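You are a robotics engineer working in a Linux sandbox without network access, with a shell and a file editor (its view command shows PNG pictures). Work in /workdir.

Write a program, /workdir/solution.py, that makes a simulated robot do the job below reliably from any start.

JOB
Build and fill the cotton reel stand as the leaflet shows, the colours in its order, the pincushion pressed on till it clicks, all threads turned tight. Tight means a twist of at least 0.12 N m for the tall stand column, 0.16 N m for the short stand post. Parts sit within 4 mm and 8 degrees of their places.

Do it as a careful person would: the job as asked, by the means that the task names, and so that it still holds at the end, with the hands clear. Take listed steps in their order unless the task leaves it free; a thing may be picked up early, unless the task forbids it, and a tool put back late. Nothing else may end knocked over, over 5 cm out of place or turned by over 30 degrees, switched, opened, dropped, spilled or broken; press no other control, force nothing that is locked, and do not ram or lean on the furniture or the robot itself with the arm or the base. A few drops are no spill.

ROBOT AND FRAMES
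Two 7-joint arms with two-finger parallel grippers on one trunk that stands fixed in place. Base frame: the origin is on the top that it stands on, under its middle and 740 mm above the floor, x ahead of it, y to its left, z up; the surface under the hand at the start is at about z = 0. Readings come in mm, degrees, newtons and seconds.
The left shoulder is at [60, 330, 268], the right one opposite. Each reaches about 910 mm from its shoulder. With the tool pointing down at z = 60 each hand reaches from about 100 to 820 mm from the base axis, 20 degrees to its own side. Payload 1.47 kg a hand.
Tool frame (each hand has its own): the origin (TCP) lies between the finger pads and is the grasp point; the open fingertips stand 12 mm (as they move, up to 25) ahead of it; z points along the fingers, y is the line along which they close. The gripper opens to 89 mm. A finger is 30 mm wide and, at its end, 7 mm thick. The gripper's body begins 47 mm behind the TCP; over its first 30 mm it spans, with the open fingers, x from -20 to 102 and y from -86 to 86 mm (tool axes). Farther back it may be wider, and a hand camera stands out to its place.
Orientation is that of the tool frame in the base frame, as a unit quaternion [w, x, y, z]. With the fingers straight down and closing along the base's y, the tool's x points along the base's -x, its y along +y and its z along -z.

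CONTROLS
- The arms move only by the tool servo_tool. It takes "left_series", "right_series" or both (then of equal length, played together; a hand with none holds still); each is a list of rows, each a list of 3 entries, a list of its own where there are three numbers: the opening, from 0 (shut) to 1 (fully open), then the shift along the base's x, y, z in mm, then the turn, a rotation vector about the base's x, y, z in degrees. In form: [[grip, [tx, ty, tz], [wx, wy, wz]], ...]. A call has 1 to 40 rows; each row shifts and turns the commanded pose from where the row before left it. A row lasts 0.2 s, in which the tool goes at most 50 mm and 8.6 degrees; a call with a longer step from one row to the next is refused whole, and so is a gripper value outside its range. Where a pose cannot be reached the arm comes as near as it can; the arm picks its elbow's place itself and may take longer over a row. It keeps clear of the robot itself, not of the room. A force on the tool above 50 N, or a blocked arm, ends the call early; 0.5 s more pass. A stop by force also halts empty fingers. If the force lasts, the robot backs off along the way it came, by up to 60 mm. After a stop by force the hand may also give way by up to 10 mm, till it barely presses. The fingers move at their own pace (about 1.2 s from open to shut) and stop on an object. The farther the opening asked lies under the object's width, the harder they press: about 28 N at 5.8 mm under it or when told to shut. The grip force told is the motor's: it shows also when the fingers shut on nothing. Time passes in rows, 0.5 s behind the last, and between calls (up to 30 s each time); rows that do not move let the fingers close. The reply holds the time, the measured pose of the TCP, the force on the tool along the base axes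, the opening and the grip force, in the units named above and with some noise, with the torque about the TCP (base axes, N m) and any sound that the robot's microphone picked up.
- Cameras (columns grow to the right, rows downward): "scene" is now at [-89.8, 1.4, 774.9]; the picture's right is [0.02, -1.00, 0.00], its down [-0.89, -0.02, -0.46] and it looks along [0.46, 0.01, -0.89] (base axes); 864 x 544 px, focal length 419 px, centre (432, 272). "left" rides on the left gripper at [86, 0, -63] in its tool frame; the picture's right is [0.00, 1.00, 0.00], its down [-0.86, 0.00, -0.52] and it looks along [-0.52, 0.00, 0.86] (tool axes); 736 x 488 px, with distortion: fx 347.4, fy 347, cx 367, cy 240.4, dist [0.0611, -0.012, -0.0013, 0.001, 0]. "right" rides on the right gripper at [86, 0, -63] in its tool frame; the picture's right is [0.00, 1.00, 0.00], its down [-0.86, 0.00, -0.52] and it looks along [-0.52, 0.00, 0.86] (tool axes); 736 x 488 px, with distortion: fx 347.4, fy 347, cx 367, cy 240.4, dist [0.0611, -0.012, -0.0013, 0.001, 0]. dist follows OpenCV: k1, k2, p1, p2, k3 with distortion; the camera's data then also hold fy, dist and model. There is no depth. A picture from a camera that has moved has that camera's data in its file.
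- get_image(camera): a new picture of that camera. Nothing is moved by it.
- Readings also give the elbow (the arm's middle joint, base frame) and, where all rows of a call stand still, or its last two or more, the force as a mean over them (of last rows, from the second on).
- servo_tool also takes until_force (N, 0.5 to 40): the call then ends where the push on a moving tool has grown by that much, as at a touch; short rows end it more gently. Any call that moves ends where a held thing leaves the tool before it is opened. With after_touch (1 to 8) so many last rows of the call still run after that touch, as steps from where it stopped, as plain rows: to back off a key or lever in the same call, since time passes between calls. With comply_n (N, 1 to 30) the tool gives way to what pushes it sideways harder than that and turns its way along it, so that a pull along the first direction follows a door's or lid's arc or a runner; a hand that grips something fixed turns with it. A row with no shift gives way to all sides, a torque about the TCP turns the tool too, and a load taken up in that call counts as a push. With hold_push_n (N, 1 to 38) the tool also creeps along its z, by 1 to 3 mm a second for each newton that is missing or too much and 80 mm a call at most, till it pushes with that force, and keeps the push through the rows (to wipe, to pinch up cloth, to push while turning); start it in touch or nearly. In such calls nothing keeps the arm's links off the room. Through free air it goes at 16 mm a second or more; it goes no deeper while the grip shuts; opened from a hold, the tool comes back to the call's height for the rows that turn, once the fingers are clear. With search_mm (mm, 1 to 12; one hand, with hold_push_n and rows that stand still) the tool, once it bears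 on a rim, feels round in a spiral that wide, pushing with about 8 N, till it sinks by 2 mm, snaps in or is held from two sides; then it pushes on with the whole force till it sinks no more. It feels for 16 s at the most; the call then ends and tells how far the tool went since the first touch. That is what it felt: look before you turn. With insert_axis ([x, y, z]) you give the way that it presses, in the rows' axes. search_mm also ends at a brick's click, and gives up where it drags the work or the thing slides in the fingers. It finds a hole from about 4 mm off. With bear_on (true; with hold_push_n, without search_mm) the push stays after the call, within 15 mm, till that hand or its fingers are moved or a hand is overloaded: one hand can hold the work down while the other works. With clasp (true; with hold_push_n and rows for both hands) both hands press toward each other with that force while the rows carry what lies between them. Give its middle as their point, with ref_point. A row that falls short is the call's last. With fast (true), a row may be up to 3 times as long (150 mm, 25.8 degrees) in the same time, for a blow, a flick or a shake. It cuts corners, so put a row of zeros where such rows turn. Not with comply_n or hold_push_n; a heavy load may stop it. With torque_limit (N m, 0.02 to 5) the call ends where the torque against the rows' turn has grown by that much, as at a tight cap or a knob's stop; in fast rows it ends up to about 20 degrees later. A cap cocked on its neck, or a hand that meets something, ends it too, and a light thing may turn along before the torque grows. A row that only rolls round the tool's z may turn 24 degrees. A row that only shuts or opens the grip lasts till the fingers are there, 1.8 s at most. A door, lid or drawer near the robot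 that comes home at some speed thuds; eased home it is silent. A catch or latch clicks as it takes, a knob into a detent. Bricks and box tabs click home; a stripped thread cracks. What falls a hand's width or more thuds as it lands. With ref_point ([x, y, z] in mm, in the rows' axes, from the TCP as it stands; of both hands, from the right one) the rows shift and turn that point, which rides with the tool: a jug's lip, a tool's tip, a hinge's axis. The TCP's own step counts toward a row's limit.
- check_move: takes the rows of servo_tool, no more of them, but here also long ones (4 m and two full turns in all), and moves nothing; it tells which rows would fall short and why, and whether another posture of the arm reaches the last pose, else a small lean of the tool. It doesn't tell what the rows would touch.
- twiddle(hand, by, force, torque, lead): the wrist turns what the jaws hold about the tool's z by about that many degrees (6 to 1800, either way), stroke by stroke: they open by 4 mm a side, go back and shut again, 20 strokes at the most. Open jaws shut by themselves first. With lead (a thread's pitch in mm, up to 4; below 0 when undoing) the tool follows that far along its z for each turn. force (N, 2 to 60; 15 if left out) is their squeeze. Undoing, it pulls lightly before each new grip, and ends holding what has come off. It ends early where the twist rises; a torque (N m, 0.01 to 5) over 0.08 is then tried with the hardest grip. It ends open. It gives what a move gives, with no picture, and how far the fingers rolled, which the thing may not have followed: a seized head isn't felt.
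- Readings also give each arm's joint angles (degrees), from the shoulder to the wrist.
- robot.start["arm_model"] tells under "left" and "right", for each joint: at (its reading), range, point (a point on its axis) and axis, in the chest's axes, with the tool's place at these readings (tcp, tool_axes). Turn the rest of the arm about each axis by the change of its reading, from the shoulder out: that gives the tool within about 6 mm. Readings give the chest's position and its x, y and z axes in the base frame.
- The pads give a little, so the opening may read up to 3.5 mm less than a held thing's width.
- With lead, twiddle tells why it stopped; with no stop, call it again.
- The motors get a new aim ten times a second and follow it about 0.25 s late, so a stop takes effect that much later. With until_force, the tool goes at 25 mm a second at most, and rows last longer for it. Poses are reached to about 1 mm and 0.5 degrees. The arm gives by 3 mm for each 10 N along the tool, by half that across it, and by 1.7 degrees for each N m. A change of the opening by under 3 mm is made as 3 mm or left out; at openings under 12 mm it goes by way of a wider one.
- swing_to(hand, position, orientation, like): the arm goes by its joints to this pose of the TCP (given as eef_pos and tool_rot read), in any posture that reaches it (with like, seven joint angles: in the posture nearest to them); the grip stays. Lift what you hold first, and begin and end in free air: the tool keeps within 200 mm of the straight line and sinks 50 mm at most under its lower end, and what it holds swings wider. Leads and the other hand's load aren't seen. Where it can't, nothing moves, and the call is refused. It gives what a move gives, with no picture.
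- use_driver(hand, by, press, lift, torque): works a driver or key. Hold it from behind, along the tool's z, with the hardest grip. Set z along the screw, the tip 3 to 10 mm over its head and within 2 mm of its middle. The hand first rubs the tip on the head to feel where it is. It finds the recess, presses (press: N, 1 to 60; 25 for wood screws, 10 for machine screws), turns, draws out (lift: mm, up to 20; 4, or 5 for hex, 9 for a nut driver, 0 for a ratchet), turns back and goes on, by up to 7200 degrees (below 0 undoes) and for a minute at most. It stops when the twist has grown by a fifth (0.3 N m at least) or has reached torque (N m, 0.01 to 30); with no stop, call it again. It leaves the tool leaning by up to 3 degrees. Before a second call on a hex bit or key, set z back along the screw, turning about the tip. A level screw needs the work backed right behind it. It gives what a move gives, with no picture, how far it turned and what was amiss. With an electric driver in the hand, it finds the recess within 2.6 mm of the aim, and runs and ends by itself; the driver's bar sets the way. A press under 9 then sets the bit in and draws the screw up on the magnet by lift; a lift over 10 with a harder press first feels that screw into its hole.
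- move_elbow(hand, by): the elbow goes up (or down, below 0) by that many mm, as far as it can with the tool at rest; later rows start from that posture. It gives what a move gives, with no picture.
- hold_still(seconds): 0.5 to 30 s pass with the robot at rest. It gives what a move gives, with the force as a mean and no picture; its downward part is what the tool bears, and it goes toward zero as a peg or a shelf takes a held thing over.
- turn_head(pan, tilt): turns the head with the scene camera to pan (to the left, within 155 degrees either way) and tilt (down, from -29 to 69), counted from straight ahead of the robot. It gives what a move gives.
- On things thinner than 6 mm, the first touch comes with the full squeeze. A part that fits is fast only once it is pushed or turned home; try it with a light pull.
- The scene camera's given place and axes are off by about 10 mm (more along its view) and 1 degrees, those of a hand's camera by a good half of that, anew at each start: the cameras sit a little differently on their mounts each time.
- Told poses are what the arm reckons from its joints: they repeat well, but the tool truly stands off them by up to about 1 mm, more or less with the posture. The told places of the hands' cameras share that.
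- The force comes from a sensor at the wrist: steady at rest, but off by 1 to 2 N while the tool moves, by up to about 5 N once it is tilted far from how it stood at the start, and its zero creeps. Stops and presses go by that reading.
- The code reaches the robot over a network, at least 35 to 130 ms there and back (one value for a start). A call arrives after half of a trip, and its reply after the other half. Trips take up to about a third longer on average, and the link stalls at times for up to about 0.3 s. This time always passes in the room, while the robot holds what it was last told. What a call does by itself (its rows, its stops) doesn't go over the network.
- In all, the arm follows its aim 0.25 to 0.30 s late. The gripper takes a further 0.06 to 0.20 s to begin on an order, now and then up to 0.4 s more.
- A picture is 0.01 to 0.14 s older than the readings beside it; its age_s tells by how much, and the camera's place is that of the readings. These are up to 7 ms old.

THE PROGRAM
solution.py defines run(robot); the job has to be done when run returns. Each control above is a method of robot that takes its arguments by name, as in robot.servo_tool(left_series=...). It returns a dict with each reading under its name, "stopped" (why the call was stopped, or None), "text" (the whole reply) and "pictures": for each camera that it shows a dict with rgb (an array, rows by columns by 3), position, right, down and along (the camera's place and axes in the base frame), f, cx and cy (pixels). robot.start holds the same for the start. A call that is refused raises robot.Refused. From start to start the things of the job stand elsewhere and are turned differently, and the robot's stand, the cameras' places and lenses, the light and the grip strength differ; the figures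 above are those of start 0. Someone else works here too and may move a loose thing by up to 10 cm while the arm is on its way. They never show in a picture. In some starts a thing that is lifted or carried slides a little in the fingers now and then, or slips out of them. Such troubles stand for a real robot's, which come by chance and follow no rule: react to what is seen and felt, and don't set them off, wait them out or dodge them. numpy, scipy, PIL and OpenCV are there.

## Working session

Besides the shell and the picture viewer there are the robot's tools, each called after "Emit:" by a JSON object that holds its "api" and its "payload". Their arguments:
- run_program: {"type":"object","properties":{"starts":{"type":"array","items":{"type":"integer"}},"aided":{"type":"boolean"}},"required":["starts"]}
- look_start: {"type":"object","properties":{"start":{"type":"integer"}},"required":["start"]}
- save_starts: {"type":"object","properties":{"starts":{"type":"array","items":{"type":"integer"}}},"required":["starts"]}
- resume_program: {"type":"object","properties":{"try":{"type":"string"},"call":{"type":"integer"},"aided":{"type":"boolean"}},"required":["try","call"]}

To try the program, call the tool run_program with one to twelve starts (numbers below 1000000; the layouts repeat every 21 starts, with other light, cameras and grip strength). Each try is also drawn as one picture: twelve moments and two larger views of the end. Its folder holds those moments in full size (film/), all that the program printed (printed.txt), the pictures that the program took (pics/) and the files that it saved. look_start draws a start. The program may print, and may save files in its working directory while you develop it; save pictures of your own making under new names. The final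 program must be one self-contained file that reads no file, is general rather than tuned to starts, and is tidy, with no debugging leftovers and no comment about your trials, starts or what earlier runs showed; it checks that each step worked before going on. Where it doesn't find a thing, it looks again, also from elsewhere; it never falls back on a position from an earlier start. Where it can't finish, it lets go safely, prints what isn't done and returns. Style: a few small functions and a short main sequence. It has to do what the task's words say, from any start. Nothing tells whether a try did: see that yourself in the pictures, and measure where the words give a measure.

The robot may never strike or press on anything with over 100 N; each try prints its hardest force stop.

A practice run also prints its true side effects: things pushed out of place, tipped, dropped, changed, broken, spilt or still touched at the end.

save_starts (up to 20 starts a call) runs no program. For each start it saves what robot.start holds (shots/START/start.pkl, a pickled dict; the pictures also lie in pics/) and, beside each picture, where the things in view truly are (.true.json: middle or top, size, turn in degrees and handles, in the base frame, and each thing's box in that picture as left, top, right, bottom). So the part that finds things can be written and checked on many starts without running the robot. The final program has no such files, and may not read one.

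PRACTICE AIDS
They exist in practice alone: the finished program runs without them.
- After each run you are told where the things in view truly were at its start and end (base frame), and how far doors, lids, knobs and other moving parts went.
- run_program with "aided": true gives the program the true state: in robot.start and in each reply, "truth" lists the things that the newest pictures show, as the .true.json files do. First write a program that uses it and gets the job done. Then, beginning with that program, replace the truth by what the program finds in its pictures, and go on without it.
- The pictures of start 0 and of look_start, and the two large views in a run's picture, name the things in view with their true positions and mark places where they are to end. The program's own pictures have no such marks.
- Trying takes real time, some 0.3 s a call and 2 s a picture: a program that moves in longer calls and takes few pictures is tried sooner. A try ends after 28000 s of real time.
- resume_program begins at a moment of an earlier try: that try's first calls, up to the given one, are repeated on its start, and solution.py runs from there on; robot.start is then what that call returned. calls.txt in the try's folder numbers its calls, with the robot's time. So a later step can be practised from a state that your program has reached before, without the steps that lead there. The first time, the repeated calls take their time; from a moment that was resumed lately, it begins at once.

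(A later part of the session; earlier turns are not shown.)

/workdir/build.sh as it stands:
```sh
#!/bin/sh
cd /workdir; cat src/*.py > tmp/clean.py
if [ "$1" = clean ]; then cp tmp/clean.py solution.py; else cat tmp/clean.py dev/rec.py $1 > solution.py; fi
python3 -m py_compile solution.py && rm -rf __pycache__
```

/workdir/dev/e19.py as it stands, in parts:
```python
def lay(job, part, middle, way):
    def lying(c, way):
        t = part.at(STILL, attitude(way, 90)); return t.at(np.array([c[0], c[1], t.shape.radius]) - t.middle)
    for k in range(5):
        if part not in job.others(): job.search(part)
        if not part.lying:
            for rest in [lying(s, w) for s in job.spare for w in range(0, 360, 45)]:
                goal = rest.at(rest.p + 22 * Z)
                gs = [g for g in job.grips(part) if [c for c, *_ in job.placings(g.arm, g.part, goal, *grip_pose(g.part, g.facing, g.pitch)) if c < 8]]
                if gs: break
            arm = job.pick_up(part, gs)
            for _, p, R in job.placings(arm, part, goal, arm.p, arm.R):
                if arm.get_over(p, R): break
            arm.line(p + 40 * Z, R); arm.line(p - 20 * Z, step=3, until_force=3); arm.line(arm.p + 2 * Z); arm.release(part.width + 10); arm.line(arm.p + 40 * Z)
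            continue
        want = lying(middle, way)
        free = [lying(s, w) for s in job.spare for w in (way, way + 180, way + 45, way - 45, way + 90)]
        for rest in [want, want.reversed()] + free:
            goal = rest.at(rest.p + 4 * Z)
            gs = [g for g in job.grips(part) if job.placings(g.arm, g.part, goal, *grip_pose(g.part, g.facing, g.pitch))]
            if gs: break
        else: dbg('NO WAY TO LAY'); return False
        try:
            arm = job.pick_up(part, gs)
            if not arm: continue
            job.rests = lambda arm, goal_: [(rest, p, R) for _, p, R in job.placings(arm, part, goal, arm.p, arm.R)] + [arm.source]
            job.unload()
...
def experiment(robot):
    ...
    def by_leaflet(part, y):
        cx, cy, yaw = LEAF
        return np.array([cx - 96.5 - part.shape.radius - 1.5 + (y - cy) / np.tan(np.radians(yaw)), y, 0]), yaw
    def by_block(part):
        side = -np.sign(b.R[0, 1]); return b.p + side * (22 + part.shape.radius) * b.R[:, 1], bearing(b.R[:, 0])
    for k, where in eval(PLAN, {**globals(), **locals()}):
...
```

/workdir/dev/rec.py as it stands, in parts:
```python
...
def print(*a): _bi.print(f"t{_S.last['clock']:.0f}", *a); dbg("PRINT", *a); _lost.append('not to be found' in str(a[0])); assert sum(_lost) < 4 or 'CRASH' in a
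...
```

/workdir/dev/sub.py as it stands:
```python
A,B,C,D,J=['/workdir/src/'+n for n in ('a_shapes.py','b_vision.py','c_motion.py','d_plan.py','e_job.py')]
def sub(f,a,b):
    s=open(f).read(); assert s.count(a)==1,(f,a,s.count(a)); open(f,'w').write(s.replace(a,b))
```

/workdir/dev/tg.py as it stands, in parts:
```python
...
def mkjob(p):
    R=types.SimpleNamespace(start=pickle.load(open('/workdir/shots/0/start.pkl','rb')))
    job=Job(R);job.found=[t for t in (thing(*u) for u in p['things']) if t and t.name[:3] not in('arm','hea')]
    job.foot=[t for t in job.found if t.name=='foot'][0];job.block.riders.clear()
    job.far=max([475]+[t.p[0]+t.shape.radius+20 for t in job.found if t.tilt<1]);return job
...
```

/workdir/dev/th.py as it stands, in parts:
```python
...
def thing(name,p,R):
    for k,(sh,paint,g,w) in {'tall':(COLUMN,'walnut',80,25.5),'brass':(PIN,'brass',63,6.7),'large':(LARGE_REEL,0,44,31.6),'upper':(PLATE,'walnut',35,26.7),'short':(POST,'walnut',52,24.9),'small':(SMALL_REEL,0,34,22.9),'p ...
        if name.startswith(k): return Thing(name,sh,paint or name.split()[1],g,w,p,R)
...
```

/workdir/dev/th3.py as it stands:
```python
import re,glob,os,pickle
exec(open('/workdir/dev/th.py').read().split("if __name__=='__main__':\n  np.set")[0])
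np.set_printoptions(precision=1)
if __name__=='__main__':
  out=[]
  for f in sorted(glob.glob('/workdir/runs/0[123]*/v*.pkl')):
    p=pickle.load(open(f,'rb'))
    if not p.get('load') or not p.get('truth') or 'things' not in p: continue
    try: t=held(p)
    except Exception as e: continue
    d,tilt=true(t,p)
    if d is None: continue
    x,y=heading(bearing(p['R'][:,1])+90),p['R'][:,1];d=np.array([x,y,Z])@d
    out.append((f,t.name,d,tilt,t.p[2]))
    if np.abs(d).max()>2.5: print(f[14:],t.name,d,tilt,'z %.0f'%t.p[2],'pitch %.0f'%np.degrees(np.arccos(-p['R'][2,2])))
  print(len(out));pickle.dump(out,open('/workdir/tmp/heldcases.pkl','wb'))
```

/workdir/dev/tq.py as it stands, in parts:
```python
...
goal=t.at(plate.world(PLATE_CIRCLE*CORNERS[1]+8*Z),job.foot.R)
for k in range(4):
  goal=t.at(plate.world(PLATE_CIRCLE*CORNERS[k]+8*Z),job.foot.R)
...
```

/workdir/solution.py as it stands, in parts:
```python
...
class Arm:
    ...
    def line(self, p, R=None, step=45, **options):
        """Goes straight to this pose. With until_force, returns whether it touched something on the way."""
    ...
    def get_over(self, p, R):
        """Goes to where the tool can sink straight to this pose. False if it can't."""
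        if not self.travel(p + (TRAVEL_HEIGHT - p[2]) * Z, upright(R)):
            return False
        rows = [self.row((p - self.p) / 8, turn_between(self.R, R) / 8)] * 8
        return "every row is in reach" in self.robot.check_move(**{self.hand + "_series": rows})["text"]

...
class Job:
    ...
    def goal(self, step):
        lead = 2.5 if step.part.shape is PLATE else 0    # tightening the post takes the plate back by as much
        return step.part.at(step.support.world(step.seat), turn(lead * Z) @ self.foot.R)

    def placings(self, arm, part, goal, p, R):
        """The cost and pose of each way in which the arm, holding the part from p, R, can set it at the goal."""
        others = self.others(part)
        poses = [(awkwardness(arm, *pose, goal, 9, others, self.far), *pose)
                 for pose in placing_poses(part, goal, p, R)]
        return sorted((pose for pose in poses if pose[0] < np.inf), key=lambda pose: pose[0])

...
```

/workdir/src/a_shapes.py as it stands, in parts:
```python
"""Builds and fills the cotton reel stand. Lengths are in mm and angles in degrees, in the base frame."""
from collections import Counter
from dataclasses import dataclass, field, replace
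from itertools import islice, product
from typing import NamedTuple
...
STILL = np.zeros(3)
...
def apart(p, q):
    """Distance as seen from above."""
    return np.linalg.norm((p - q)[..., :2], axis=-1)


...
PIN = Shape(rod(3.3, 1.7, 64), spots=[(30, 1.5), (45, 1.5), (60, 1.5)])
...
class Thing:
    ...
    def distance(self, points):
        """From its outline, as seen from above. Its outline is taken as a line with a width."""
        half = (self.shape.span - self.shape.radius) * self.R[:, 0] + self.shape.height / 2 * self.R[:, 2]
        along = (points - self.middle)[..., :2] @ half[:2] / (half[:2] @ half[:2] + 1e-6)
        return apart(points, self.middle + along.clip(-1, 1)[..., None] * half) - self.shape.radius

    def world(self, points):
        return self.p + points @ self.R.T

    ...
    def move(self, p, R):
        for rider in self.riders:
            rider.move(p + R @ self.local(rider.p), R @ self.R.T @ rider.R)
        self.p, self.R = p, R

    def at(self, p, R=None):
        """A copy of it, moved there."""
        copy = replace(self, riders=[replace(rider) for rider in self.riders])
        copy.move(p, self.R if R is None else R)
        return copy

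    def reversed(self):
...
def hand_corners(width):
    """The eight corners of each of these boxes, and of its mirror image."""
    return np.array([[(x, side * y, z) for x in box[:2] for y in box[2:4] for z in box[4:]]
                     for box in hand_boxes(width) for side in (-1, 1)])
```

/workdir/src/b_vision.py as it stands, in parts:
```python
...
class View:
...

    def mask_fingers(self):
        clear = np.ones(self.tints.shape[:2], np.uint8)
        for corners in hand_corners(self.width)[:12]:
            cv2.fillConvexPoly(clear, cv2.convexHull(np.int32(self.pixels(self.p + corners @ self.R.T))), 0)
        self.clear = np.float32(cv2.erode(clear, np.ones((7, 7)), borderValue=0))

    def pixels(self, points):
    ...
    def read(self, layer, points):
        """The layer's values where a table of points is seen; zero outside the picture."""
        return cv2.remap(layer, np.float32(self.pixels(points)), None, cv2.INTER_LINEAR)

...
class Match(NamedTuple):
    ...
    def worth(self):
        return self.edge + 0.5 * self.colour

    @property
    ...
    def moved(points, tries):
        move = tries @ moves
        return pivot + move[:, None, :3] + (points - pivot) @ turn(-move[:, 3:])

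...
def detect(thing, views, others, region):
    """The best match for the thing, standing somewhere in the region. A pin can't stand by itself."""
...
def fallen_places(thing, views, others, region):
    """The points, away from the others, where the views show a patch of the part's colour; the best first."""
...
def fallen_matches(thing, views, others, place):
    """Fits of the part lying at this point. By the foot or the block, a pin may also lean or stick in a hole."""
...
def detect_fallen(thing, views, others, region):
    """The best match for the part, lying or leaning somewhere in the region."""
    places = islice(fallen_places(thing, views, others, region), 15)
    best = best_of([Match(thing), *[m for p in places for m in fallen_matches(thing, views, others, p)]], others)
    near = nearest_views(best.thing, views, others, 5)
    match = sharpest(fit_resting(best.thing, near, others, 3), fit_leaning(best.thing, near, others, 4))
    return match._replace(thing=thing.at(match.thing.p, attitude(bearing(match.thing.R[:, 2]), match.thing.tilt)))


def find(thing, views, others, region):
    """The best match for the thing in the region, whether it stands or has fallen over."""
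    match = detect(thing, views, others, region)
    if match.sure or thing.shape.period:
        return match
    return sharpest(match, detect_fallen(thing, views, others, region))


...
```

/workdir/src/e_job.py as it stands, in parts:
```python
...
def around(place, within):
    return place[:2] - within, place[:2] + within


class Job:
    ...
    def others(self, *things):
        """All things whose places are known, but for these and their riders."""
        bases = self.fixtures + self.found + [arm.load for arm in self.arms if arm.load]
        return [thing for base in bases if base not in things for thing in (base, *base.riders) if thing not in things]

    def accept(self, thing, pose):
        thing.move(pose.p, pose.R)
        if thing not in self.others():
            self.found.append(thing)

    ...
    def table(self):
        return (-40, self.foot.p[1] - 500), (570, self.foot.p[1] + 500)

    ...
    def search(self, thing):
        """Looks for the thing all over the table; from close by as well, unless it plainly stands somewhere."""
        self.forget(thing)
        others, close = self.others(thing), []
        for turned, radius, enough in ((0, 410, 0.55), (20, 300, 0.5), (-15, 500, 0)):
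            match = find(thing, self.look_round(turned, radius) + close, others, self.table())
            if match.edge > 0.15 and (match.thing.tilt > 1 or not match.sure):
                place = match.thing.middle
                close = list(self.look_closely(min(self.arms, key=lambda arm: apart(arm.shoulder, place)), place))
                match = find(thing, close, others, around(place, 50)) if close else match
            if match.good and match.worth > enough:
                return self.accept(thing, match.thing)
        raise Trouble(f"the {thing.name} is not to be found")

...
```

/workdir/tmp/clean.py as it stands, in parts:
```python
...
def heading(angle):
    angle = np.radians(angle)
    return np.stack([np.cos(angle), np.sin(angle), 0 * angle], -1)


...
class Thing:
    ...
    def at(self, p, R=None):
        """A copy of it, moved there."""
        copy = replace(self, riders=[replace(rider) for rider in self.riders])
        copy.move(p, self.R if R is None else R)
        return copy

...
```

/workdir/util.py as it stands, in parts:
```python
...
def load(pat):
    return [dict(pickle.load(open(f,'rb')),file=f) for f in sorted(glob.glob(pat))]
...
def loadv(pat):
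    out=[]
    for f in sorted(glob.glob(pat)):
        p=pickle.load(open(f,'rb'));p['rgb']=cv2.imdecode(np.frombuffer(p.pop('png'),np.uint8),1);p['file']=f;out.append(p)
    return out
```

```bash
cd /workdir && python3 - <<'E'
exec(open('dev/sub.py').read())
sub(A,'from collections import Counter\n','from collections import Counter\nfrom copy import copy\n')
sub(A,'''        copy = replace(self, riders=[replace(rider) for rider in self.riders])
        copy.move(p, self.R if R is None else R)
        return copy
''','''        moved = replace(self, riders=[replace(rider) for rider in self.riders])
        moved.move(p, self.R if R is None else R)
        return moved
''')
sub(B,'''    def mask_fingers(self):
        clear = np.ones(self.tints.shape[:2], np.uint8)
        for corners in hand_corners(self.width)[:12]:
            cv2.fillConvexPoly(clear, cv2.convexHull(np.int32(self.pixels(self.p + corners @ self.R.T))), 0)
        self.clear = np.float32(cv2.erode(clear, np.ones((7, 7)), borderValue=0))
''','''    def beside(self, bodies):
        """1 for the pixels that are clear of these bodies, each given by its corners; 0 for the rest."""
        clear = np.ones(self.tints.shape[:2], np.uint8)
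        for corners in bodies:
            cv2.fillConvexPoly(clear, cv2.convexHull(np.int32(self.pixels(corners))), 0)
        return np.float32(cv2.erode(clear, np.ones((7, 7)), borderValue=0))

    def mask_fingers(self):
        self.clear = self.beside(self.p + hand_corners(self.width)[:12] @ self.R.T)

    def without(self, things):
        """A copy with these things wiped out of it."""
        view, kept = copy(self), self.beside(thing.world(thing.shape.hull) for thing in things)[..., None]
        view.tints, view.edges, view.soft_edges = self.tints * kept, self.edges * kept, self.soft_edges * kept
        return view
''')
sub(B,'''    places = islice(fallen_places(''','''    views = [view.without(other for other in others if other.paint == thing.paint) for view in views]
    places = islice(fallen_places(''')
E
cat > dev/tsearch.py <<'E'
"""replay every recorded search for a fallen part with the current vision code"""
import re,multiprocessing as mp
exec(open('/workdir/dev/tg.py').read().split("if __name__=='__main__':\n    d,n,name")[0])
cases=[]
for d in sorted(glob.glob('/workdir/runs/0[2-5]*')):
    try: L=open(d+'/log.txt').read().split('\n')
    except OSError: continue
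    ims=[];on=False
    for l in L:
        if l.startswith('SEARCH'): on=True;ims=[];first=True
        m=re.match(r'   #(\d+) image (\w)',l)
        if m and on: ims.append(f'{d}/v{int(m[1]):04d}_{m[2]}.pkl')
        m=re.match(r'   fallen (.*?) \[(.*?)\] tilt (\d+).* e(\S+) c(\S+)',l)
        if m and on and ims: cases.append((d[14:],m[1],ims,first,np.array(m[2].split(),float),float(m[4]),float(m[5])));ims=[];first=False
def one(c):
    d,name,ims,first,old,e,col=c
    try: ps=[loadv(f)[0] for f in ims]
    except Exception: return None
    if 'things' not in ps[0]: return None
    V=[view(p) for p in ps];job=mkjob(ps[0]);t=thing(name,STILL,np.eye(3));O=job.others(t)
    m=find(t,V,O,job.table() if len(ims)<=6 else around(old,50))
    T=[u for p in ps for u in p['truth'] or [] if u['name'].startswith(KIND[t.shape]) and min(np.linalg.norm(o.middle-u['centre']) for o in O if o.grasp)>6]
    err=lambda q:min([np.linalg.norm(q-u['centre']) for u in T]+[999])
    return f"{d} {name[:13]:13} n{len(ims)} old err {err(old):.0f} e{e} c{col} | new err {err(m.thing.middle):.0f} tilt {m.thing.tilt:.0f} e{m.edge:.2f} c{m.colour:.2f}",err(old),err(m.thing.middle),m
if __name__=='__main__':
    sel=[c for c in cases if sys.argv[1] in c[1]];print(len(sel))
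    with mp.Pool(2) as P: out=[r for r in P.map(one,sel,1) if r]
    for s,a,b,m in out:
        if a>3 or b>3 or m.worth<.58: print(s)
    print('old ok',sum(r[1]<=3 for r in out),'new ok',sum(r[2]<=3 for r in out),'of',len(out))
E
time timeout 560 python3 dev/tsearch.py pin
```

```text
51
028_start21 brass pin 1   n6 old err 2 e0.44 c0.68 | new err 13 tilt 90 e0.35 c0.27
028_start21 brass pin 1   n7 old err 2 e0.48 c0.52 | new err 13 tilt 90 e0.36 c0.49
028_start21 brass pin 4   n7 old err 6 e0.43 c0.66 | new err 2 tilt 90 e0.50 c0.63
029_start27 brass pin 1   n6 old err 10 e0.53 c0.59 | new err 63 tilt 28 e0.76 c0.10
030_start27 brass pin 1   n6 old err 151 e0.36 c0.44 | new err 212 tilt 28 e0.77 c0.08
030_start27 brass pin 1   n7 old err 120 e0.0 c0.0 | new err 216 tilt 0 e0.00 c0.00
030_start27 brass pin 3   n6 old err 1 e0.49 c0.66 | new err 21 tilt 32 e0.38 c0.55
030_start27 brass pin 3   n7 old err 3 e0.52 c0.62 | new err 1 tilt 91 e0.37 c0.45
030_start27 brass pin 4   n6 old err 24 e0.37 c0.61 | new err 24 tilt 31 e0.37 c0.62
030_start27 brass pin 4   n7 old err 5 e0.48 c0.42 | new err 1 tilt 90 e0.44 c0.33
031_start25 brass pin 2   n6 old err 3 e0.46 c0.56 | new err 3 tilt 90 e0.46 c0.55
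031_start25 brass pin 3   n6 old err 1 e0.54 c0.49 | new err 6 tilt 4 e0.39 c0.41
031_start25 brass pin 4   n6 old err 11 e0.3 c0.51 | new err 2 tilt 9 e0.44 c0.52
031_start25 brass pin 4   n7 old err 51 e0.34 c0.09 | new err 1 tilt 8 e0.49 c0.43
032_start25 small pink re n6 old err 1 e0.36 c0.4 | new err 1 tilt 90 e0.35 c0.40
049_start58 brass pin 1   n6 old err 78 e0.62 c0.0 | new err 468 tilt 0 e0.00 c0.00
049_start58 brass pin 1   n7 old err 68 e0.48 c0.33 | new err 468 tilt 0 e0.00 c0.00
049_start58 brass pin 2   n6 old err 10 e0.54 c0.61 | new err 23 tilt 11 e0.41 c0.46
050_start58 brass pin 1   n6 old err 138 e0.0 c0.0 | new err 271 tilt 20 e0.56 c0.00
050_start58 brass pin 1   n6 old err 137 e0.29 c0.3 | new err 269 tilt 21 e0.65 c0.06
050_start58 brass pin 1   n7 old err 141 e0.34 c0.26 | new err 519 tilt 0 e0.00 c0.00
050_start58 brass pin 2   n6 old err 25 e0.49 c0.86 | new err 24 tilt 8 e0.49 c0.86
old ok 34 new ok 35 of 51
real	7m25.036s
user	14m7.666s
sys	0m22.057s
```

```bash
cd /workdir && cat > dev/tcache.py <<'E'
exec(open('/workdir/dev/tsearch.py').read().split("def one(c)")[0])
def one(c):
    d,name,ims,first,old,e,col=c
    try: ps=[loadv(f)[0] for f in ims]
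    except Exception: return None
    if 'things' not in ps[0]: return None
    V0=[view(p) for p in ps];job=mkjob(ps[0]);t=thing(name,STILL,np.eye(3));O=job.others(t)
    allT=[]
    fh=open('/workdir/runs/'+d+'/truths.pkl','rb');n0=int(ims[0][-10:-6])
    try:
        while True:
            n,_,_,tr=pickle.load(fh)
            if n0<=n<=n0+62: allT+=tr
    except EOFError: pass
    T={tuple(u['centre']) for u in allT if u['name'].startswith(KIND[t.shape]) and min(np.linalg.norm(o.middle-u['centre']) for o in O if o.grasp)>6}
    res={}
    for var in sys.argv[2]:
        V=[v.without(o for o in O if o.paint==t.paint) for v in V0] if var!='A' else V0
        if var=='C':
            for v in V: v.clear=v.clear*v.beside(o.world(o.shape.hull) for o in O if o.paint==t.paint)
        out=[]
        for k,q in enumerate(islice(fallen_places(t,V,O,job.table() if len(ims)<=6 else around(old,50)),12)):
            for m in fallen_matches(t,V,O,q):
                if m.edge>.2: out.append((k,m.thing.middle,m.thing.tilt,m.edge,m.colour,min(o.distance(m.thing.middle) for o in O if o.grasp)))
        res[var]=out
    return d,name,len(ims),T,res
if __name__=='__main__':
    sel=[c for c in cases if sys.argv[1] in c[1]]
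    with mp.Pool(2) as P: out=[r for r in P.map(one,sel,1) if r]
    pickle.dump(out,open('/workdir/tmp/cache_'+sys.argv[1].strip()+'.pkl','wb'))
E
OMP_NUM_THREADS=1 OPENBLAS_NUM_THREADS=1 python3 dev/tcache.py "pin " ABC; echo done
```

```text
Still running in the background as job /tmp/bash_jobs.1000/c9992a7bbda9 (pid 19840).
```

```bash
cd /workdir && cat > dev/trank.py <<'E'
import pickle,numpy as np,sys
out=pickle.load(open('/workdir/tmp/cache_pin.pkl','rb'))
ranks={'e+.5c':lambda e,c:e+.5*c,'e+c':lambda e,c:e+c,'e*c':lambda e,c:e*c,'e*sqrt c':lambda e,c:e*max(c,0)**.5,'e*min(c,.4)':lambda e,c:e*min(c,.4),'e+c.3':lambda e,c:e+2*min(c,.3)}
for var in 'ABC':
  for rn,f in ranks.items():
    ok={6:0,7:0};tot={6:0,7:0};bad=[]
    for d,name,n,T,res in out:
        if not T or d.startswith('049'): continue
        k=6 if n<=6 else 7;tot[k]+=1
        C=[c for c in res[var] if c[5]>0]
        b=max(C,key=lambda c:f(c[3],c[4])) if C else None
        err=min(np.linalg.norm(b[1]-t) for t in T) if b else 999
        if err<(35 if k==6 else 6): ok[k]+=1
        else: bad.append(f"{d[:3]}p{name[-1]}n{n}:{err:.0f}")
    print(var,rn.ljust(12),f'far {ok[6]}/{tot[6]} close {ok[7]}/{tot[7]}',' '.join(bad))
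E
python3 dev/trank.py
```

```text
A e+.5c        far 17/20 close 15/19 028p1n7:13 029p1n6:61 030p1n6:178 030p1n7:120 031p4n7:52 050p1n6:138 050p1n7:30
A e+c          far 18/20 close 13/19 028p1n7:13 028p3n7:11 030p1n6:178 030p1n7:120 030p4n7:7 031p4n7:52 050p1n6:138 050p1n7:30
A e*c          far 18/20 close 15/19 028p1n7:13 030p1n6:178 030p1n7:78 031p4n7:52 050p1n6:138 050p1n7:30
A e*sqrt c     far 18/20 close 15/19 028p1n7:13 030p1n6:178 030p1n7:78 031p4n7:52 050p1n6:138 050p1n7:30
A e*min(c,.4)  far 18/20 close 14/19 028p1n7:13 028p2n7:11 030p1n6:178 030p1n7:78 031p4n7:52 050p1n6:138 050p1n7:30
A e+c.3        far 18/20 close 14/19 028p1n7:13 028p2n7:11 030p1n6:178 030p1n7:78 031p4n7:52 050p1n6:138 050p1n7:30
B e+.5c        far 17/20 close 16/19 028p1n7:13 029p1n6:61 030p1n6:212 030p1n7:120 050p1n6:92 050p1n7:75
B e+c          far 20/20 close 15/19 028p1n7:13 030p1n7:120 030p4n7:7 050p1n7:75
B e*c          far 20/20 close 16/19 028p1n7:13 030p1n7:118 050p1n7:75
B e*sqrt c     far 20/20 close 16/19 028p1n7:13 030p1n7:127 050p1n7:75
B e*min(c,.4)  far 20/20 close 15/19 028p1n7:13 028p2n7:11 030p1n7:118 050p1n7:75
B e+c.3        far 20/20 close 15/19 028p1n7:13 028p2n7:11 030p1n7:120 050p1n7:75
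C e+.5c        far 17/20 close 15/19 028p1n7:13 029p1n6:61 029p1n7:38 030p1n6:212 030p1n7:176 050p1n6:92 050p1n7:65
C e+c          far 20/20 close 15/19 028p1n7:13 030p1n7:176 030p4n7:7 050p1n7:65
C e*c          far 20/20 close 16/19 028p1n7:13 030p1n7:118 050p1n7:80
C e*sqrt c     far 20/20 close 16/19 028p1n7:13 030p1n7:118 050p1n7:65
C e*min(c,.4)  far 20/20 close 15/19 028p1n7:13 028p2n7:11 030p1n7:118 050p1n7:80
C e+c.3        far 20/20 close 15/19 028p1n7:13 028p2n7:11 030p1n7:176 050p1n7:65
```

```bash
cd /workdir && python3 - <<'E'
exec(open('dev/sub.py').read())
sub(B,"        return self.edge + 0.5 * self.colour\n","        return self.edge * max(self.colour, 0) ** 0.5\n")
sub(J,"((0, 410, 0.55), (20, 300, 0.5), (-15, 500, 0))","((0, 410, 0.2), (20, 300, 0.2), (-15, 500, 0))")
E
cat > dev/tsurv2.py <<'E'
"""replay the detection part of recorded surveys with the current vision code"""
import re,multiprocessing as mp
exec(open('/workdir/dev/tg.py').read().split("if __name__=='__main__':\n    d,n,name")[0])
def one(d):
    L=open(d+'/log.txt').read().split('\n');end=[i for i,l in enumerate(L) if l.startswith('FETCH')][0]
    ims=[f'{d}/v{int(m[1]):04d}_{m[2]}.pkl' for l in L[:end] if (m:=re.match(r'   #(\d+) image (\w)',l))]
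    after=sorted(glob.glob(d+'/v*.pkl'))[len(ims):]
    ps=[loadv(f)[0] for f in ims];ref=pickle.load(open(after[0],'rb'))
    mounts={h:next((pickle.load(open(f,'rb'))['mount'] for f in after if f[-5]==h[0]),None) for h in('left','right')}
    for p in ps:
        if mounts[p['hand']] is not None: p['mount']=mounts[p['hand']]
    V=[view(p) for p in ps if mounts[p['hand']] is not None]
    R=types.SimpleNamespace(start=pickle.load(open('/workdir/shots/0/start.pkl','rb')));job=Job(R)
    old={n:(P,Rm) for n,P,Rm in ref['things']}
    f=detect(job.foot,V[:6],job.fixtures,((60,-450),(480,450)));msg=[]
    if apart(f.thing.p,old['foot'][0])>12: msg.append('FOOT')
    job.foot.move(*old['foot']);job.found.append(job.foot);worst=9
    for t in sorted([job.block]+[s.part for s in job.steps if s.part.shape is not PIN],key=lambda t:-t.shape.span*t.shape.height):
        m=detect(t,V,job.others(t),job.table());worst=min(worst,m.worth)
        e=min(apart(m.thing.p,P) for n,(P,_) in old.items() if n[:11]==t.name[:11])
        if not m.good or e>3: msg.append(f'{t.name} err {e:.0f} e{m.edge:.2f} c{m.colour:.2f}')
        if m.good: job.accept(t,m.thing)
    return f"{d[14:]} worst {worst:.2f} {msg or ''}"
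if __name__=='__main__':
    with mp.Pool(2) as P: print(' | '.join(P.map(one,sorted(glob.glob('/workdir/runs/04[247]_*')),1)))
E
export OMP_NUM_THREADS=1 OPENBLAS_NUM_THREADS=1; time timeout 570 python3 dev/tsurv2.py
```

```text
042_start59 worst 0.24  | 042_start60 worst 0.32  | 042_start61 worst 0.36  | 042_start63 worst 0.29  | 042_start64 worst 0.39  | 042_start65 worst 0.32  | 042_start66 worst 0.40  | 042_start67 worst 0.36  | 044_start68 worst 0.39  | 044_start69 worst 0.32  | 044_start70 worst 0.37  | 044_start71 worst 0.33  | 044_start72 worst 0.34  | 044_start73 worst 0.37  | 044_start74 worst 0.38  | 044_start75 worst 0.36  | 047_start76 worst 0.34  | 047_start77 worst 0.34  | 047_start78 worst 0.39  | 047_start79 worst 0.30  | 047_start80 worst 0.40  | 047_start81 worst 0.27  | 047_start82 worst 0.38  | 047_start84 worst 0.41 
real	4m19.816s
user	8m21.395s
sys	0m11.332s
```

```bash
cd /workdir && sed -i 's/m.worth<.58/m.worth<.2/' dev/tsearch.py && export OMP_NUM_THREADS=1 OPENBLAS_NUM_THREADS=1; time timeout 570 python3 dev/tsearch.py reel
```

```text
34
032_start25 small white r n6 old err 6 e0.22 c0.61 | new err 6 tilt 90 e0.22 c0.59
old ok 33 new ok 33 of 34
real	7m52.765s
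user	14m57.848s
sys	0m8.410s
```

```bash
cd /workdir && python3 - <<'E'
s=open('dev/e19.py').read()
s=s[:s.index('LEAF = ')]+'''LEAF = (639, 59, -88)
PLAN = "[(1, by_block), (2, lambda p: by_leaflet(p, -130)), (5, by_block), (6, lambda p: (np.array([60, 330, 0]) + 82 * heading(10), 100))]"
'''
s=s.replace("for w in (way, way + 180, way + 45, way - 45, way + 90)]","for w in (way + 7 * k, way + 180, way + 45, way - 45, way + 90)]")
s=s.replace("goal = rest.at(rest.p + 4 * Z)","goal = rest.at(rest.p + 5 * Z)").replace("(22 + part.shape.radius)","(23.5 + part.shape.radius)").replace("for k in range(5):","for k in range(4):")
open('dev/e19.py','w').write(s)
E
./build.sh dev/e19.py; awk 'length>120' tmp/clean.py; cp -r src tmp/src_050
```

```text
(no output)
```

Emit:
{"api": "run_program", "payload": {"starts": [56], "aided": true}}

```text
start 56: the program ran to its end; ended at 514 s after 276 calls; force stops 0; side effects: reel pin3 is still touched; picture: runs/051_start56/film.png
truly, at the start (base frame, mm): iron stand foot middle [270.0, -30.0, 16.0], turned -93.0 degrees; brass reel pin middle [366.0, 259.0, 37.0], turned 76.0 degrees; brass reel pin middle [357.0, 226.0, 37.0], turned 76.0 degrees; brass reel pin middle [349.0, 193.0, 37.0], turned 76.0 degrees; brass reel pin middle [341.0, 160.0, 37.0], turned 76.0 degrees; large cotton reel middle [488.0, 141.0, 21.0], turned 103.0 degrees; large cotton reel middle [265.0, 129.0, 21.0], turned -110.0 degrees; large cotton reel middle [89.0, 223.0, 21.0], turned -75.0 degrees; large cotton reel middle [167.0, 233.0, 21.0], turned 80.0 degrees; upper tier plate middle [445.0, -21.0, 21.0], turned 168.0 degrees; small cotton reel middle [421.0, 93.0, 14.0], turned 170.0 degrees; small cotton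 reel middle [237.0, -176.0, 14.0], turned -36.0 degrees; small cotton reel middle [126.0, -20.0, 14.0], turned 30.0 degrees; small cotton reel middle [106.0, -216.0, 14.0], turned 57.0 degrees; tall stand column middle [133.0, 64.0, 61.0], turned 111.0 degrees; short stand post middle [450.0, -295.0, 31.0], turned 81.0 degrees
truly, at the end (base frame, mm): iron stand foot middle [270.0, -30.0, 16.0], turned -93.0 degrees; brass reel pin middle [366.0, 259.0, 37.0], turned 76.0 degrees; brass reel pin middle [357.0, 226.0, 37.0], turned 76.0 degrees; brass reel pin middle [349.0, 192.0, 67.0], turned 76.0 degrees; brass reel pin middle [318.0, 13.0, 38.0], turned 87.0 degrees; large cotton reel middle [488.0, 141.0, 21.0], turned 103.0 degrees; large cotton reel middle [265.0, 129.0, 21.0], turned -110.0 degrees; large cotton reel middle [89.0, 223.0, 21.0], turned -75.0 degrees; large cotton reel middle [167.0, 233.0, 21.0], turned 80.0 degrees; upper tier plate middle [445.0, -21.0, 21.0], turned 168.0 degrees; small cotton reel middle [421.0, 93.0, 14.0], turned 170.0 degrees; small cotton reel middle [237.0, -176.0, 14.0], turned -36.0 degrees; small cotton reel middle [126.0, -20.0, 14.0], turned 30.0 degrees; small cotton reel middle [106.0, -216.0, 14.0], turned 57.0 degrees; tall stand column middle [133.0, 64.0, 61.0], turned 111.0 degrees; short stand post middle [450.0, -295.0, 31.0], turned 81.0 degrees
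t261 laid brass pin 1 True [328.3 215.9   3.3]
t494 done True
t514 CRASH UnboundLocalError("cannot access local variable 'p' where it is not associated with a value") 1315
```

```bash
cd /workdir && grep -E "^(TEST|PRINT|NO WAY|lay)|grip (left|right)|REFUSED|fallen|check" runs/051_start56/log.txt | cut -c1-130
```

```text
TEST brass pin 1 [328.3 215.9   0. ] 75.5376163331733
   grip left cost 18.9 180 30 tilt 0 dir 0 [341.5 159.8  37. ]
   fallen brass pin 1 [ 414.9 -171.6    3.3] tilt 90 dir 171 e0.48 c0.61 true-est [1.1 1.6 0.7] tilt 90 ddir -0
   fallen brass pin 1 [ 415.  -171.5    3.3] tilt 90 dir 173 e0.47 c0.59 true-est [1.  1.5 0.7] tilt 90 ddir -2
   grip right cost 25.9 90 0 tilt 90 dir -7 [ 415.  -171.5    3.3]
PRINT laid brass pin 1 True [328.3 215.9   3.3]
   fallen brass pin 1 [329.7 216.5   3.3] tilt 90 dir -106 e0.43 c0.42 true-est [-0.7  0.5 -0.3] tilt 90 ddir 3
   fallen brass pin 1 [328.9 217.4   3.3] tilt 90 dir 77 e0.45 c0.66 true-est [ 0.1 -0.4 -0.3] tilt 90 ddir 0
   grip right cost 31.7 90 0 tilt 90 dir 77 [328.9 217.4   3.3]
   grip left cost 10.3 180 -60 tilt 90 dir 60 [258.  228.    3.3]
PRINT done True
TEST brass pin 2 [ 544.3 -130.     0. ] -88
   grip left cost 18.9 180 30 tilt 0 dir 0 [349.2 192.1  37. ]
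PRINT CRASH UnboundLocalError("cannot access local variable 'p' where it is not associated with a value") 1315
```

```bash
cd /workdir && sed -n 1315p solution.py | cut -c1-120; python3 - <<'E'
s=open('dev/e19.py').read()
s=s.replace('''            for _, p, R in job.placings(arm, part, goal, arm.p, arm.R):
                if arm.get_over(p, R): break
''','''            goals = [goal.at(goal.p + 4 * Z)] + [r.at(r.p + 26 * Z) for r in [lying(s, w) for s in job.spare for w in range(0, 360, 45)]]
            p, R = next((p, R) for g in goals for _, p, R in job.placings(arm, part, g, arm.p, arm.R) if arm.get_over(p, R))
''').replace("arm.line(p - 20 * Z, step=3","arm.line(p - 26 * Z, step=3").replace("(1, by_block), (2, lambda","(1, lambda")
open('dev/e19.py','w').write(s)
E
./build.sh dev/e19.py
```

```text
            arm.line(p + 40 * Z, R); arm.line(p - 20 * Z, step=3, until_force=3); arm.line(arm.p + 2 * Z); arm.release(p
```

Emit:
{"api": "run_program", "payload": {"starts": [56], "aided": true}}

```text
start 56: the program ran to its end; ended at 1289 s after 674 calls; force stops 0; side effects: none; picture: runs/052_start56/film.png
truly, at the start (base frame, mm): iron stand foot middle [270.0, -30.0, 16.0], turned -93.0 degrees; brass reel pin middle [366.0, 259.0, 37.0], turned 76.0 degrees; brass reel pin middle [357.0, 226.0, 37.0], turned 76.0 degrees; brass reel pin middle [349.0, 193.0, 37.0], turned 76.0 degrees; brass reel pin middle [341.0, 160.0, 37.0], turned 76.0 degrees; large cotton reel middle [488.0, 141.0, 21.0], turned 103.0 degrees; large cotton reel middle [265.0, 129.0, 21.0], turned -110.0 degrees; large cotton reel middle [89.0, 223.0, 21.0], turned -75.0 degrees; large cotton reel middle [167.0, 233.0, 21.0], turned 80.0 degrees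; upper tier plate middle [445.0, -21.0, 21.0], turned 168.0 degrees; small cotton reel middle [421.0, 93.0, 14.0], turned 170.0 degrees; small cotton reel middle [237.0, -176.0, 14.0], turned -36.0 degrees; small cotton reel middle [126.0, -20.0, 14.0], turned 30.0 degrees; small cotton reel middle [106.0, -216.0, 14.0], turned 57.0 degrees; tall stand column middle [133.0, 64.0, 61.0], turned 111.0 degrees; short stand post middle [450.0, -295.0, 31.0], turned 81.0 degrees
truly, at the end (base frame, mm): iron stand foot middle [270.0, -30.0, 16.0], turned -93.0 degrees; brass reel pin middle [366.0, 259.0, 37.0], turned 76.0 degrees; brass reel pin middle [357.0, 226.0, 37.0], turned 76.0 degrees; brass reel pin middle [349.0, 193.0, 37.0], turned 76.0 degrees; brass reel pin middle [318.0, 13.0, 38.0], turned -84.0 degrees; large cotton reel middle [488.0, 141.0, 21.0], turned 103.0 degrees; large cotton reel middle [265.0, 129.0, 21.0], turned -110.0 degrees; large cotton reel middle [258.0, 229.0, 21.0], turned -74.0 degrees; large cotton reel middle [403.0, -128.0, 21.0], turned -39.0 degrees; upper tier plate middle [445.0, -21.0, 21.0], turned 168.0 degrees; small cotton reel middle [421.0, 93.0, 14.0], turned 170.0 degrees; small cotton reel middle [237.0, -176.0, 14.0], turned -36.0 degrees; small cotton reel middle [126.0, -20.0, 14.0], turned 30.0 degrees; small cotton reel middle [106.0, -216.0, 14.0], turned 57.0 degrees; tall stand column middle [133.0, 64.0, 61.0], turned 111.0 degrees; short stand post middle [450.0, -295.0, 31.0], turned 81.0 degrees
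t291 laid brass pin 1 True [ 544.3 -130.     3.3]
t499 done True
t733 laid large yellow reel None [ 387.7 -168.3   15.8]
t854 fetched True
t1116 laid large red reel None [ 386.  -164.3   15.8]
t1244 fetched True
```

```bash
cd /workdir && grep -E "^(TEST|PRINT|NO WAY|lay)|grip (left|right)|REFUSED|fallen|check" runs/052_start56/log.txt | cut -c1-130
```

```text
TEST brass pin 1 [ 544.3 -130.     0. ] -88
   grip left cost 18.9 180 30 tilt 0 dir 0 [340.6 159.   37. ]
   fallen brass pin 1 [ 409.8 -173.3    3.3] tilt 90 dir 5 e0.51 c0.59 true-est [1.2 1.3 0.7] tilt 90 ddir -1
   fallen brass pin 1 [ 409.3 -172.7    3.3] tilt 90 dir 4 e0.51 c0.53 true-est [1.7 0.7 0.7] tilt 90 ddir -0
   grip right cost 26.0 90 0 tilt 90 dir 4 [ 409.3 -172.7    3.3]
   grip right cost 26.1 90 -20 tilt 90 dir 2 [ 411.  -171.7    3.3]
PRINT laid brass pin 1 True [ 544.3 -130.     3.3]
   fallen brass pin 1 [ 539.8 -131.2    3.3] tilt 90 dir -89 e0.47 c0.53 true-est [1.2 1.2 0.7] tilt 90 ddir 1
   fallen brass pin 1 [ 540.1 -130.5    3.3] tilt 90 dir 94 e0.46 c0.64 true-est [0.9 0.5 0.7] tilt 90 ddir -2
   grip right cost 29.4 90 -60 tilt 90 dir -86 [ 540.1 -130.5    3.3]
   grip left cost 7.6 180 -60 tilt 90 dir 120 [ 438.  -204.     3.3]
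PRINT done True
TEST large yellow reel [314.8 218.3   0. ] 75.73389748470495
   grip left cost 6.5 345 30 tilt 0 dir 0 [166.3 231.   21. ]
   fallen large yellow reel [ 387.2 -169.6   15.8] tilt 90 dir -91 e0.51 c0.71 true-est [0.8 1.6 0.2] tilt 90 ddir 1
   fallen large yellow reel [ 387.1 -169.1   15.8] tilt 90 dir 91 e0.43 c0.81 true-est [0.9 1.1 0.2] tilt 90 ddir -1
   grip left cost 13.0 180 -30 tilt 90 dir 91 [ 387.1 -169.1   15.8]
   grip left cost 14.0 180 -30 tilt 90 dir 91 [ 387.7 -167.9   15.8]
   grip left cost 17.0 180 -30 tilt 90 dir 91 [ 387.6 -167.8   15.8]
PRINT laid large yellow reel None [ 387.7 -168.3   15.8]
   fallen large yellow reel [ 385.8 -168.8   15.8] tilt 90 dir -90 e0.49 c0.71 true-est [ 1.2  1.8 -0.8] tilt 90 ddir 1
   fallen large yellow reel [ 385.6 -168.2   15.8] tilt 90 dir 91 e0.44 c0.82 true-est [ 1.4  1.2 -0.8] tilt 90 ddir 0
   grip left cost 11.3 180 -60 tilt 90 dir 91 [ 385.6 -168.2   15.8]
PRINT fetched True
TEST large red reel [140.8 344.2   0. ] 100
   grip left cost 6.6 315 30 tilt 0 dir 0 [ 89.6 220.1  21. ]
   fallen large red reel [ 387.4 -166.3   15.8] tilt 90 dir -0 e0.43 c0.73 true-est [0.6 1.3 0.2] tilt 90 ddir 0
   fallen large red reel [ 387.1 -166.1   15.8] tilt 90 dir -0 e0.46 c0.81 true-est [0.9 1.1 0.2] tilt 90 ddir 0
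   grip left cost 27.2 90 0 tilt 90 dir 180 [ 387.1 -166.1   15.8]
   grip left cost 28.4 90 0 tilt 90 dir -179 [ 388.3 -164.9   15.8]
   grip left cost 31.8 90 0 tilt 90 dir -178 [ 386.9 -165.1   15.8]
PRINT laid large red reel None [ 386.  -164.3   15.8]
   fallen large red reel [ 385.5 -200.2   15.8] tilt 90 dir 2 e0.49 c0.75 true-est [1.5 0.2 0.2] tilt 90 ddir -0
   fallen large red reel [ 385.5 -200.2   15.8] tilt 90 dir 2 e0.49 c0.82 true-est [1.5 0.2 0.2] tilt 90 ddir -0
   grip left cost 28.8 180 -45 tilt 90 dir -178 [ 385.5 -200.2   15.8]
PRINT fetched True
```

```bash
cd /workdir && ./build.sh
```

```text
(no output)
```

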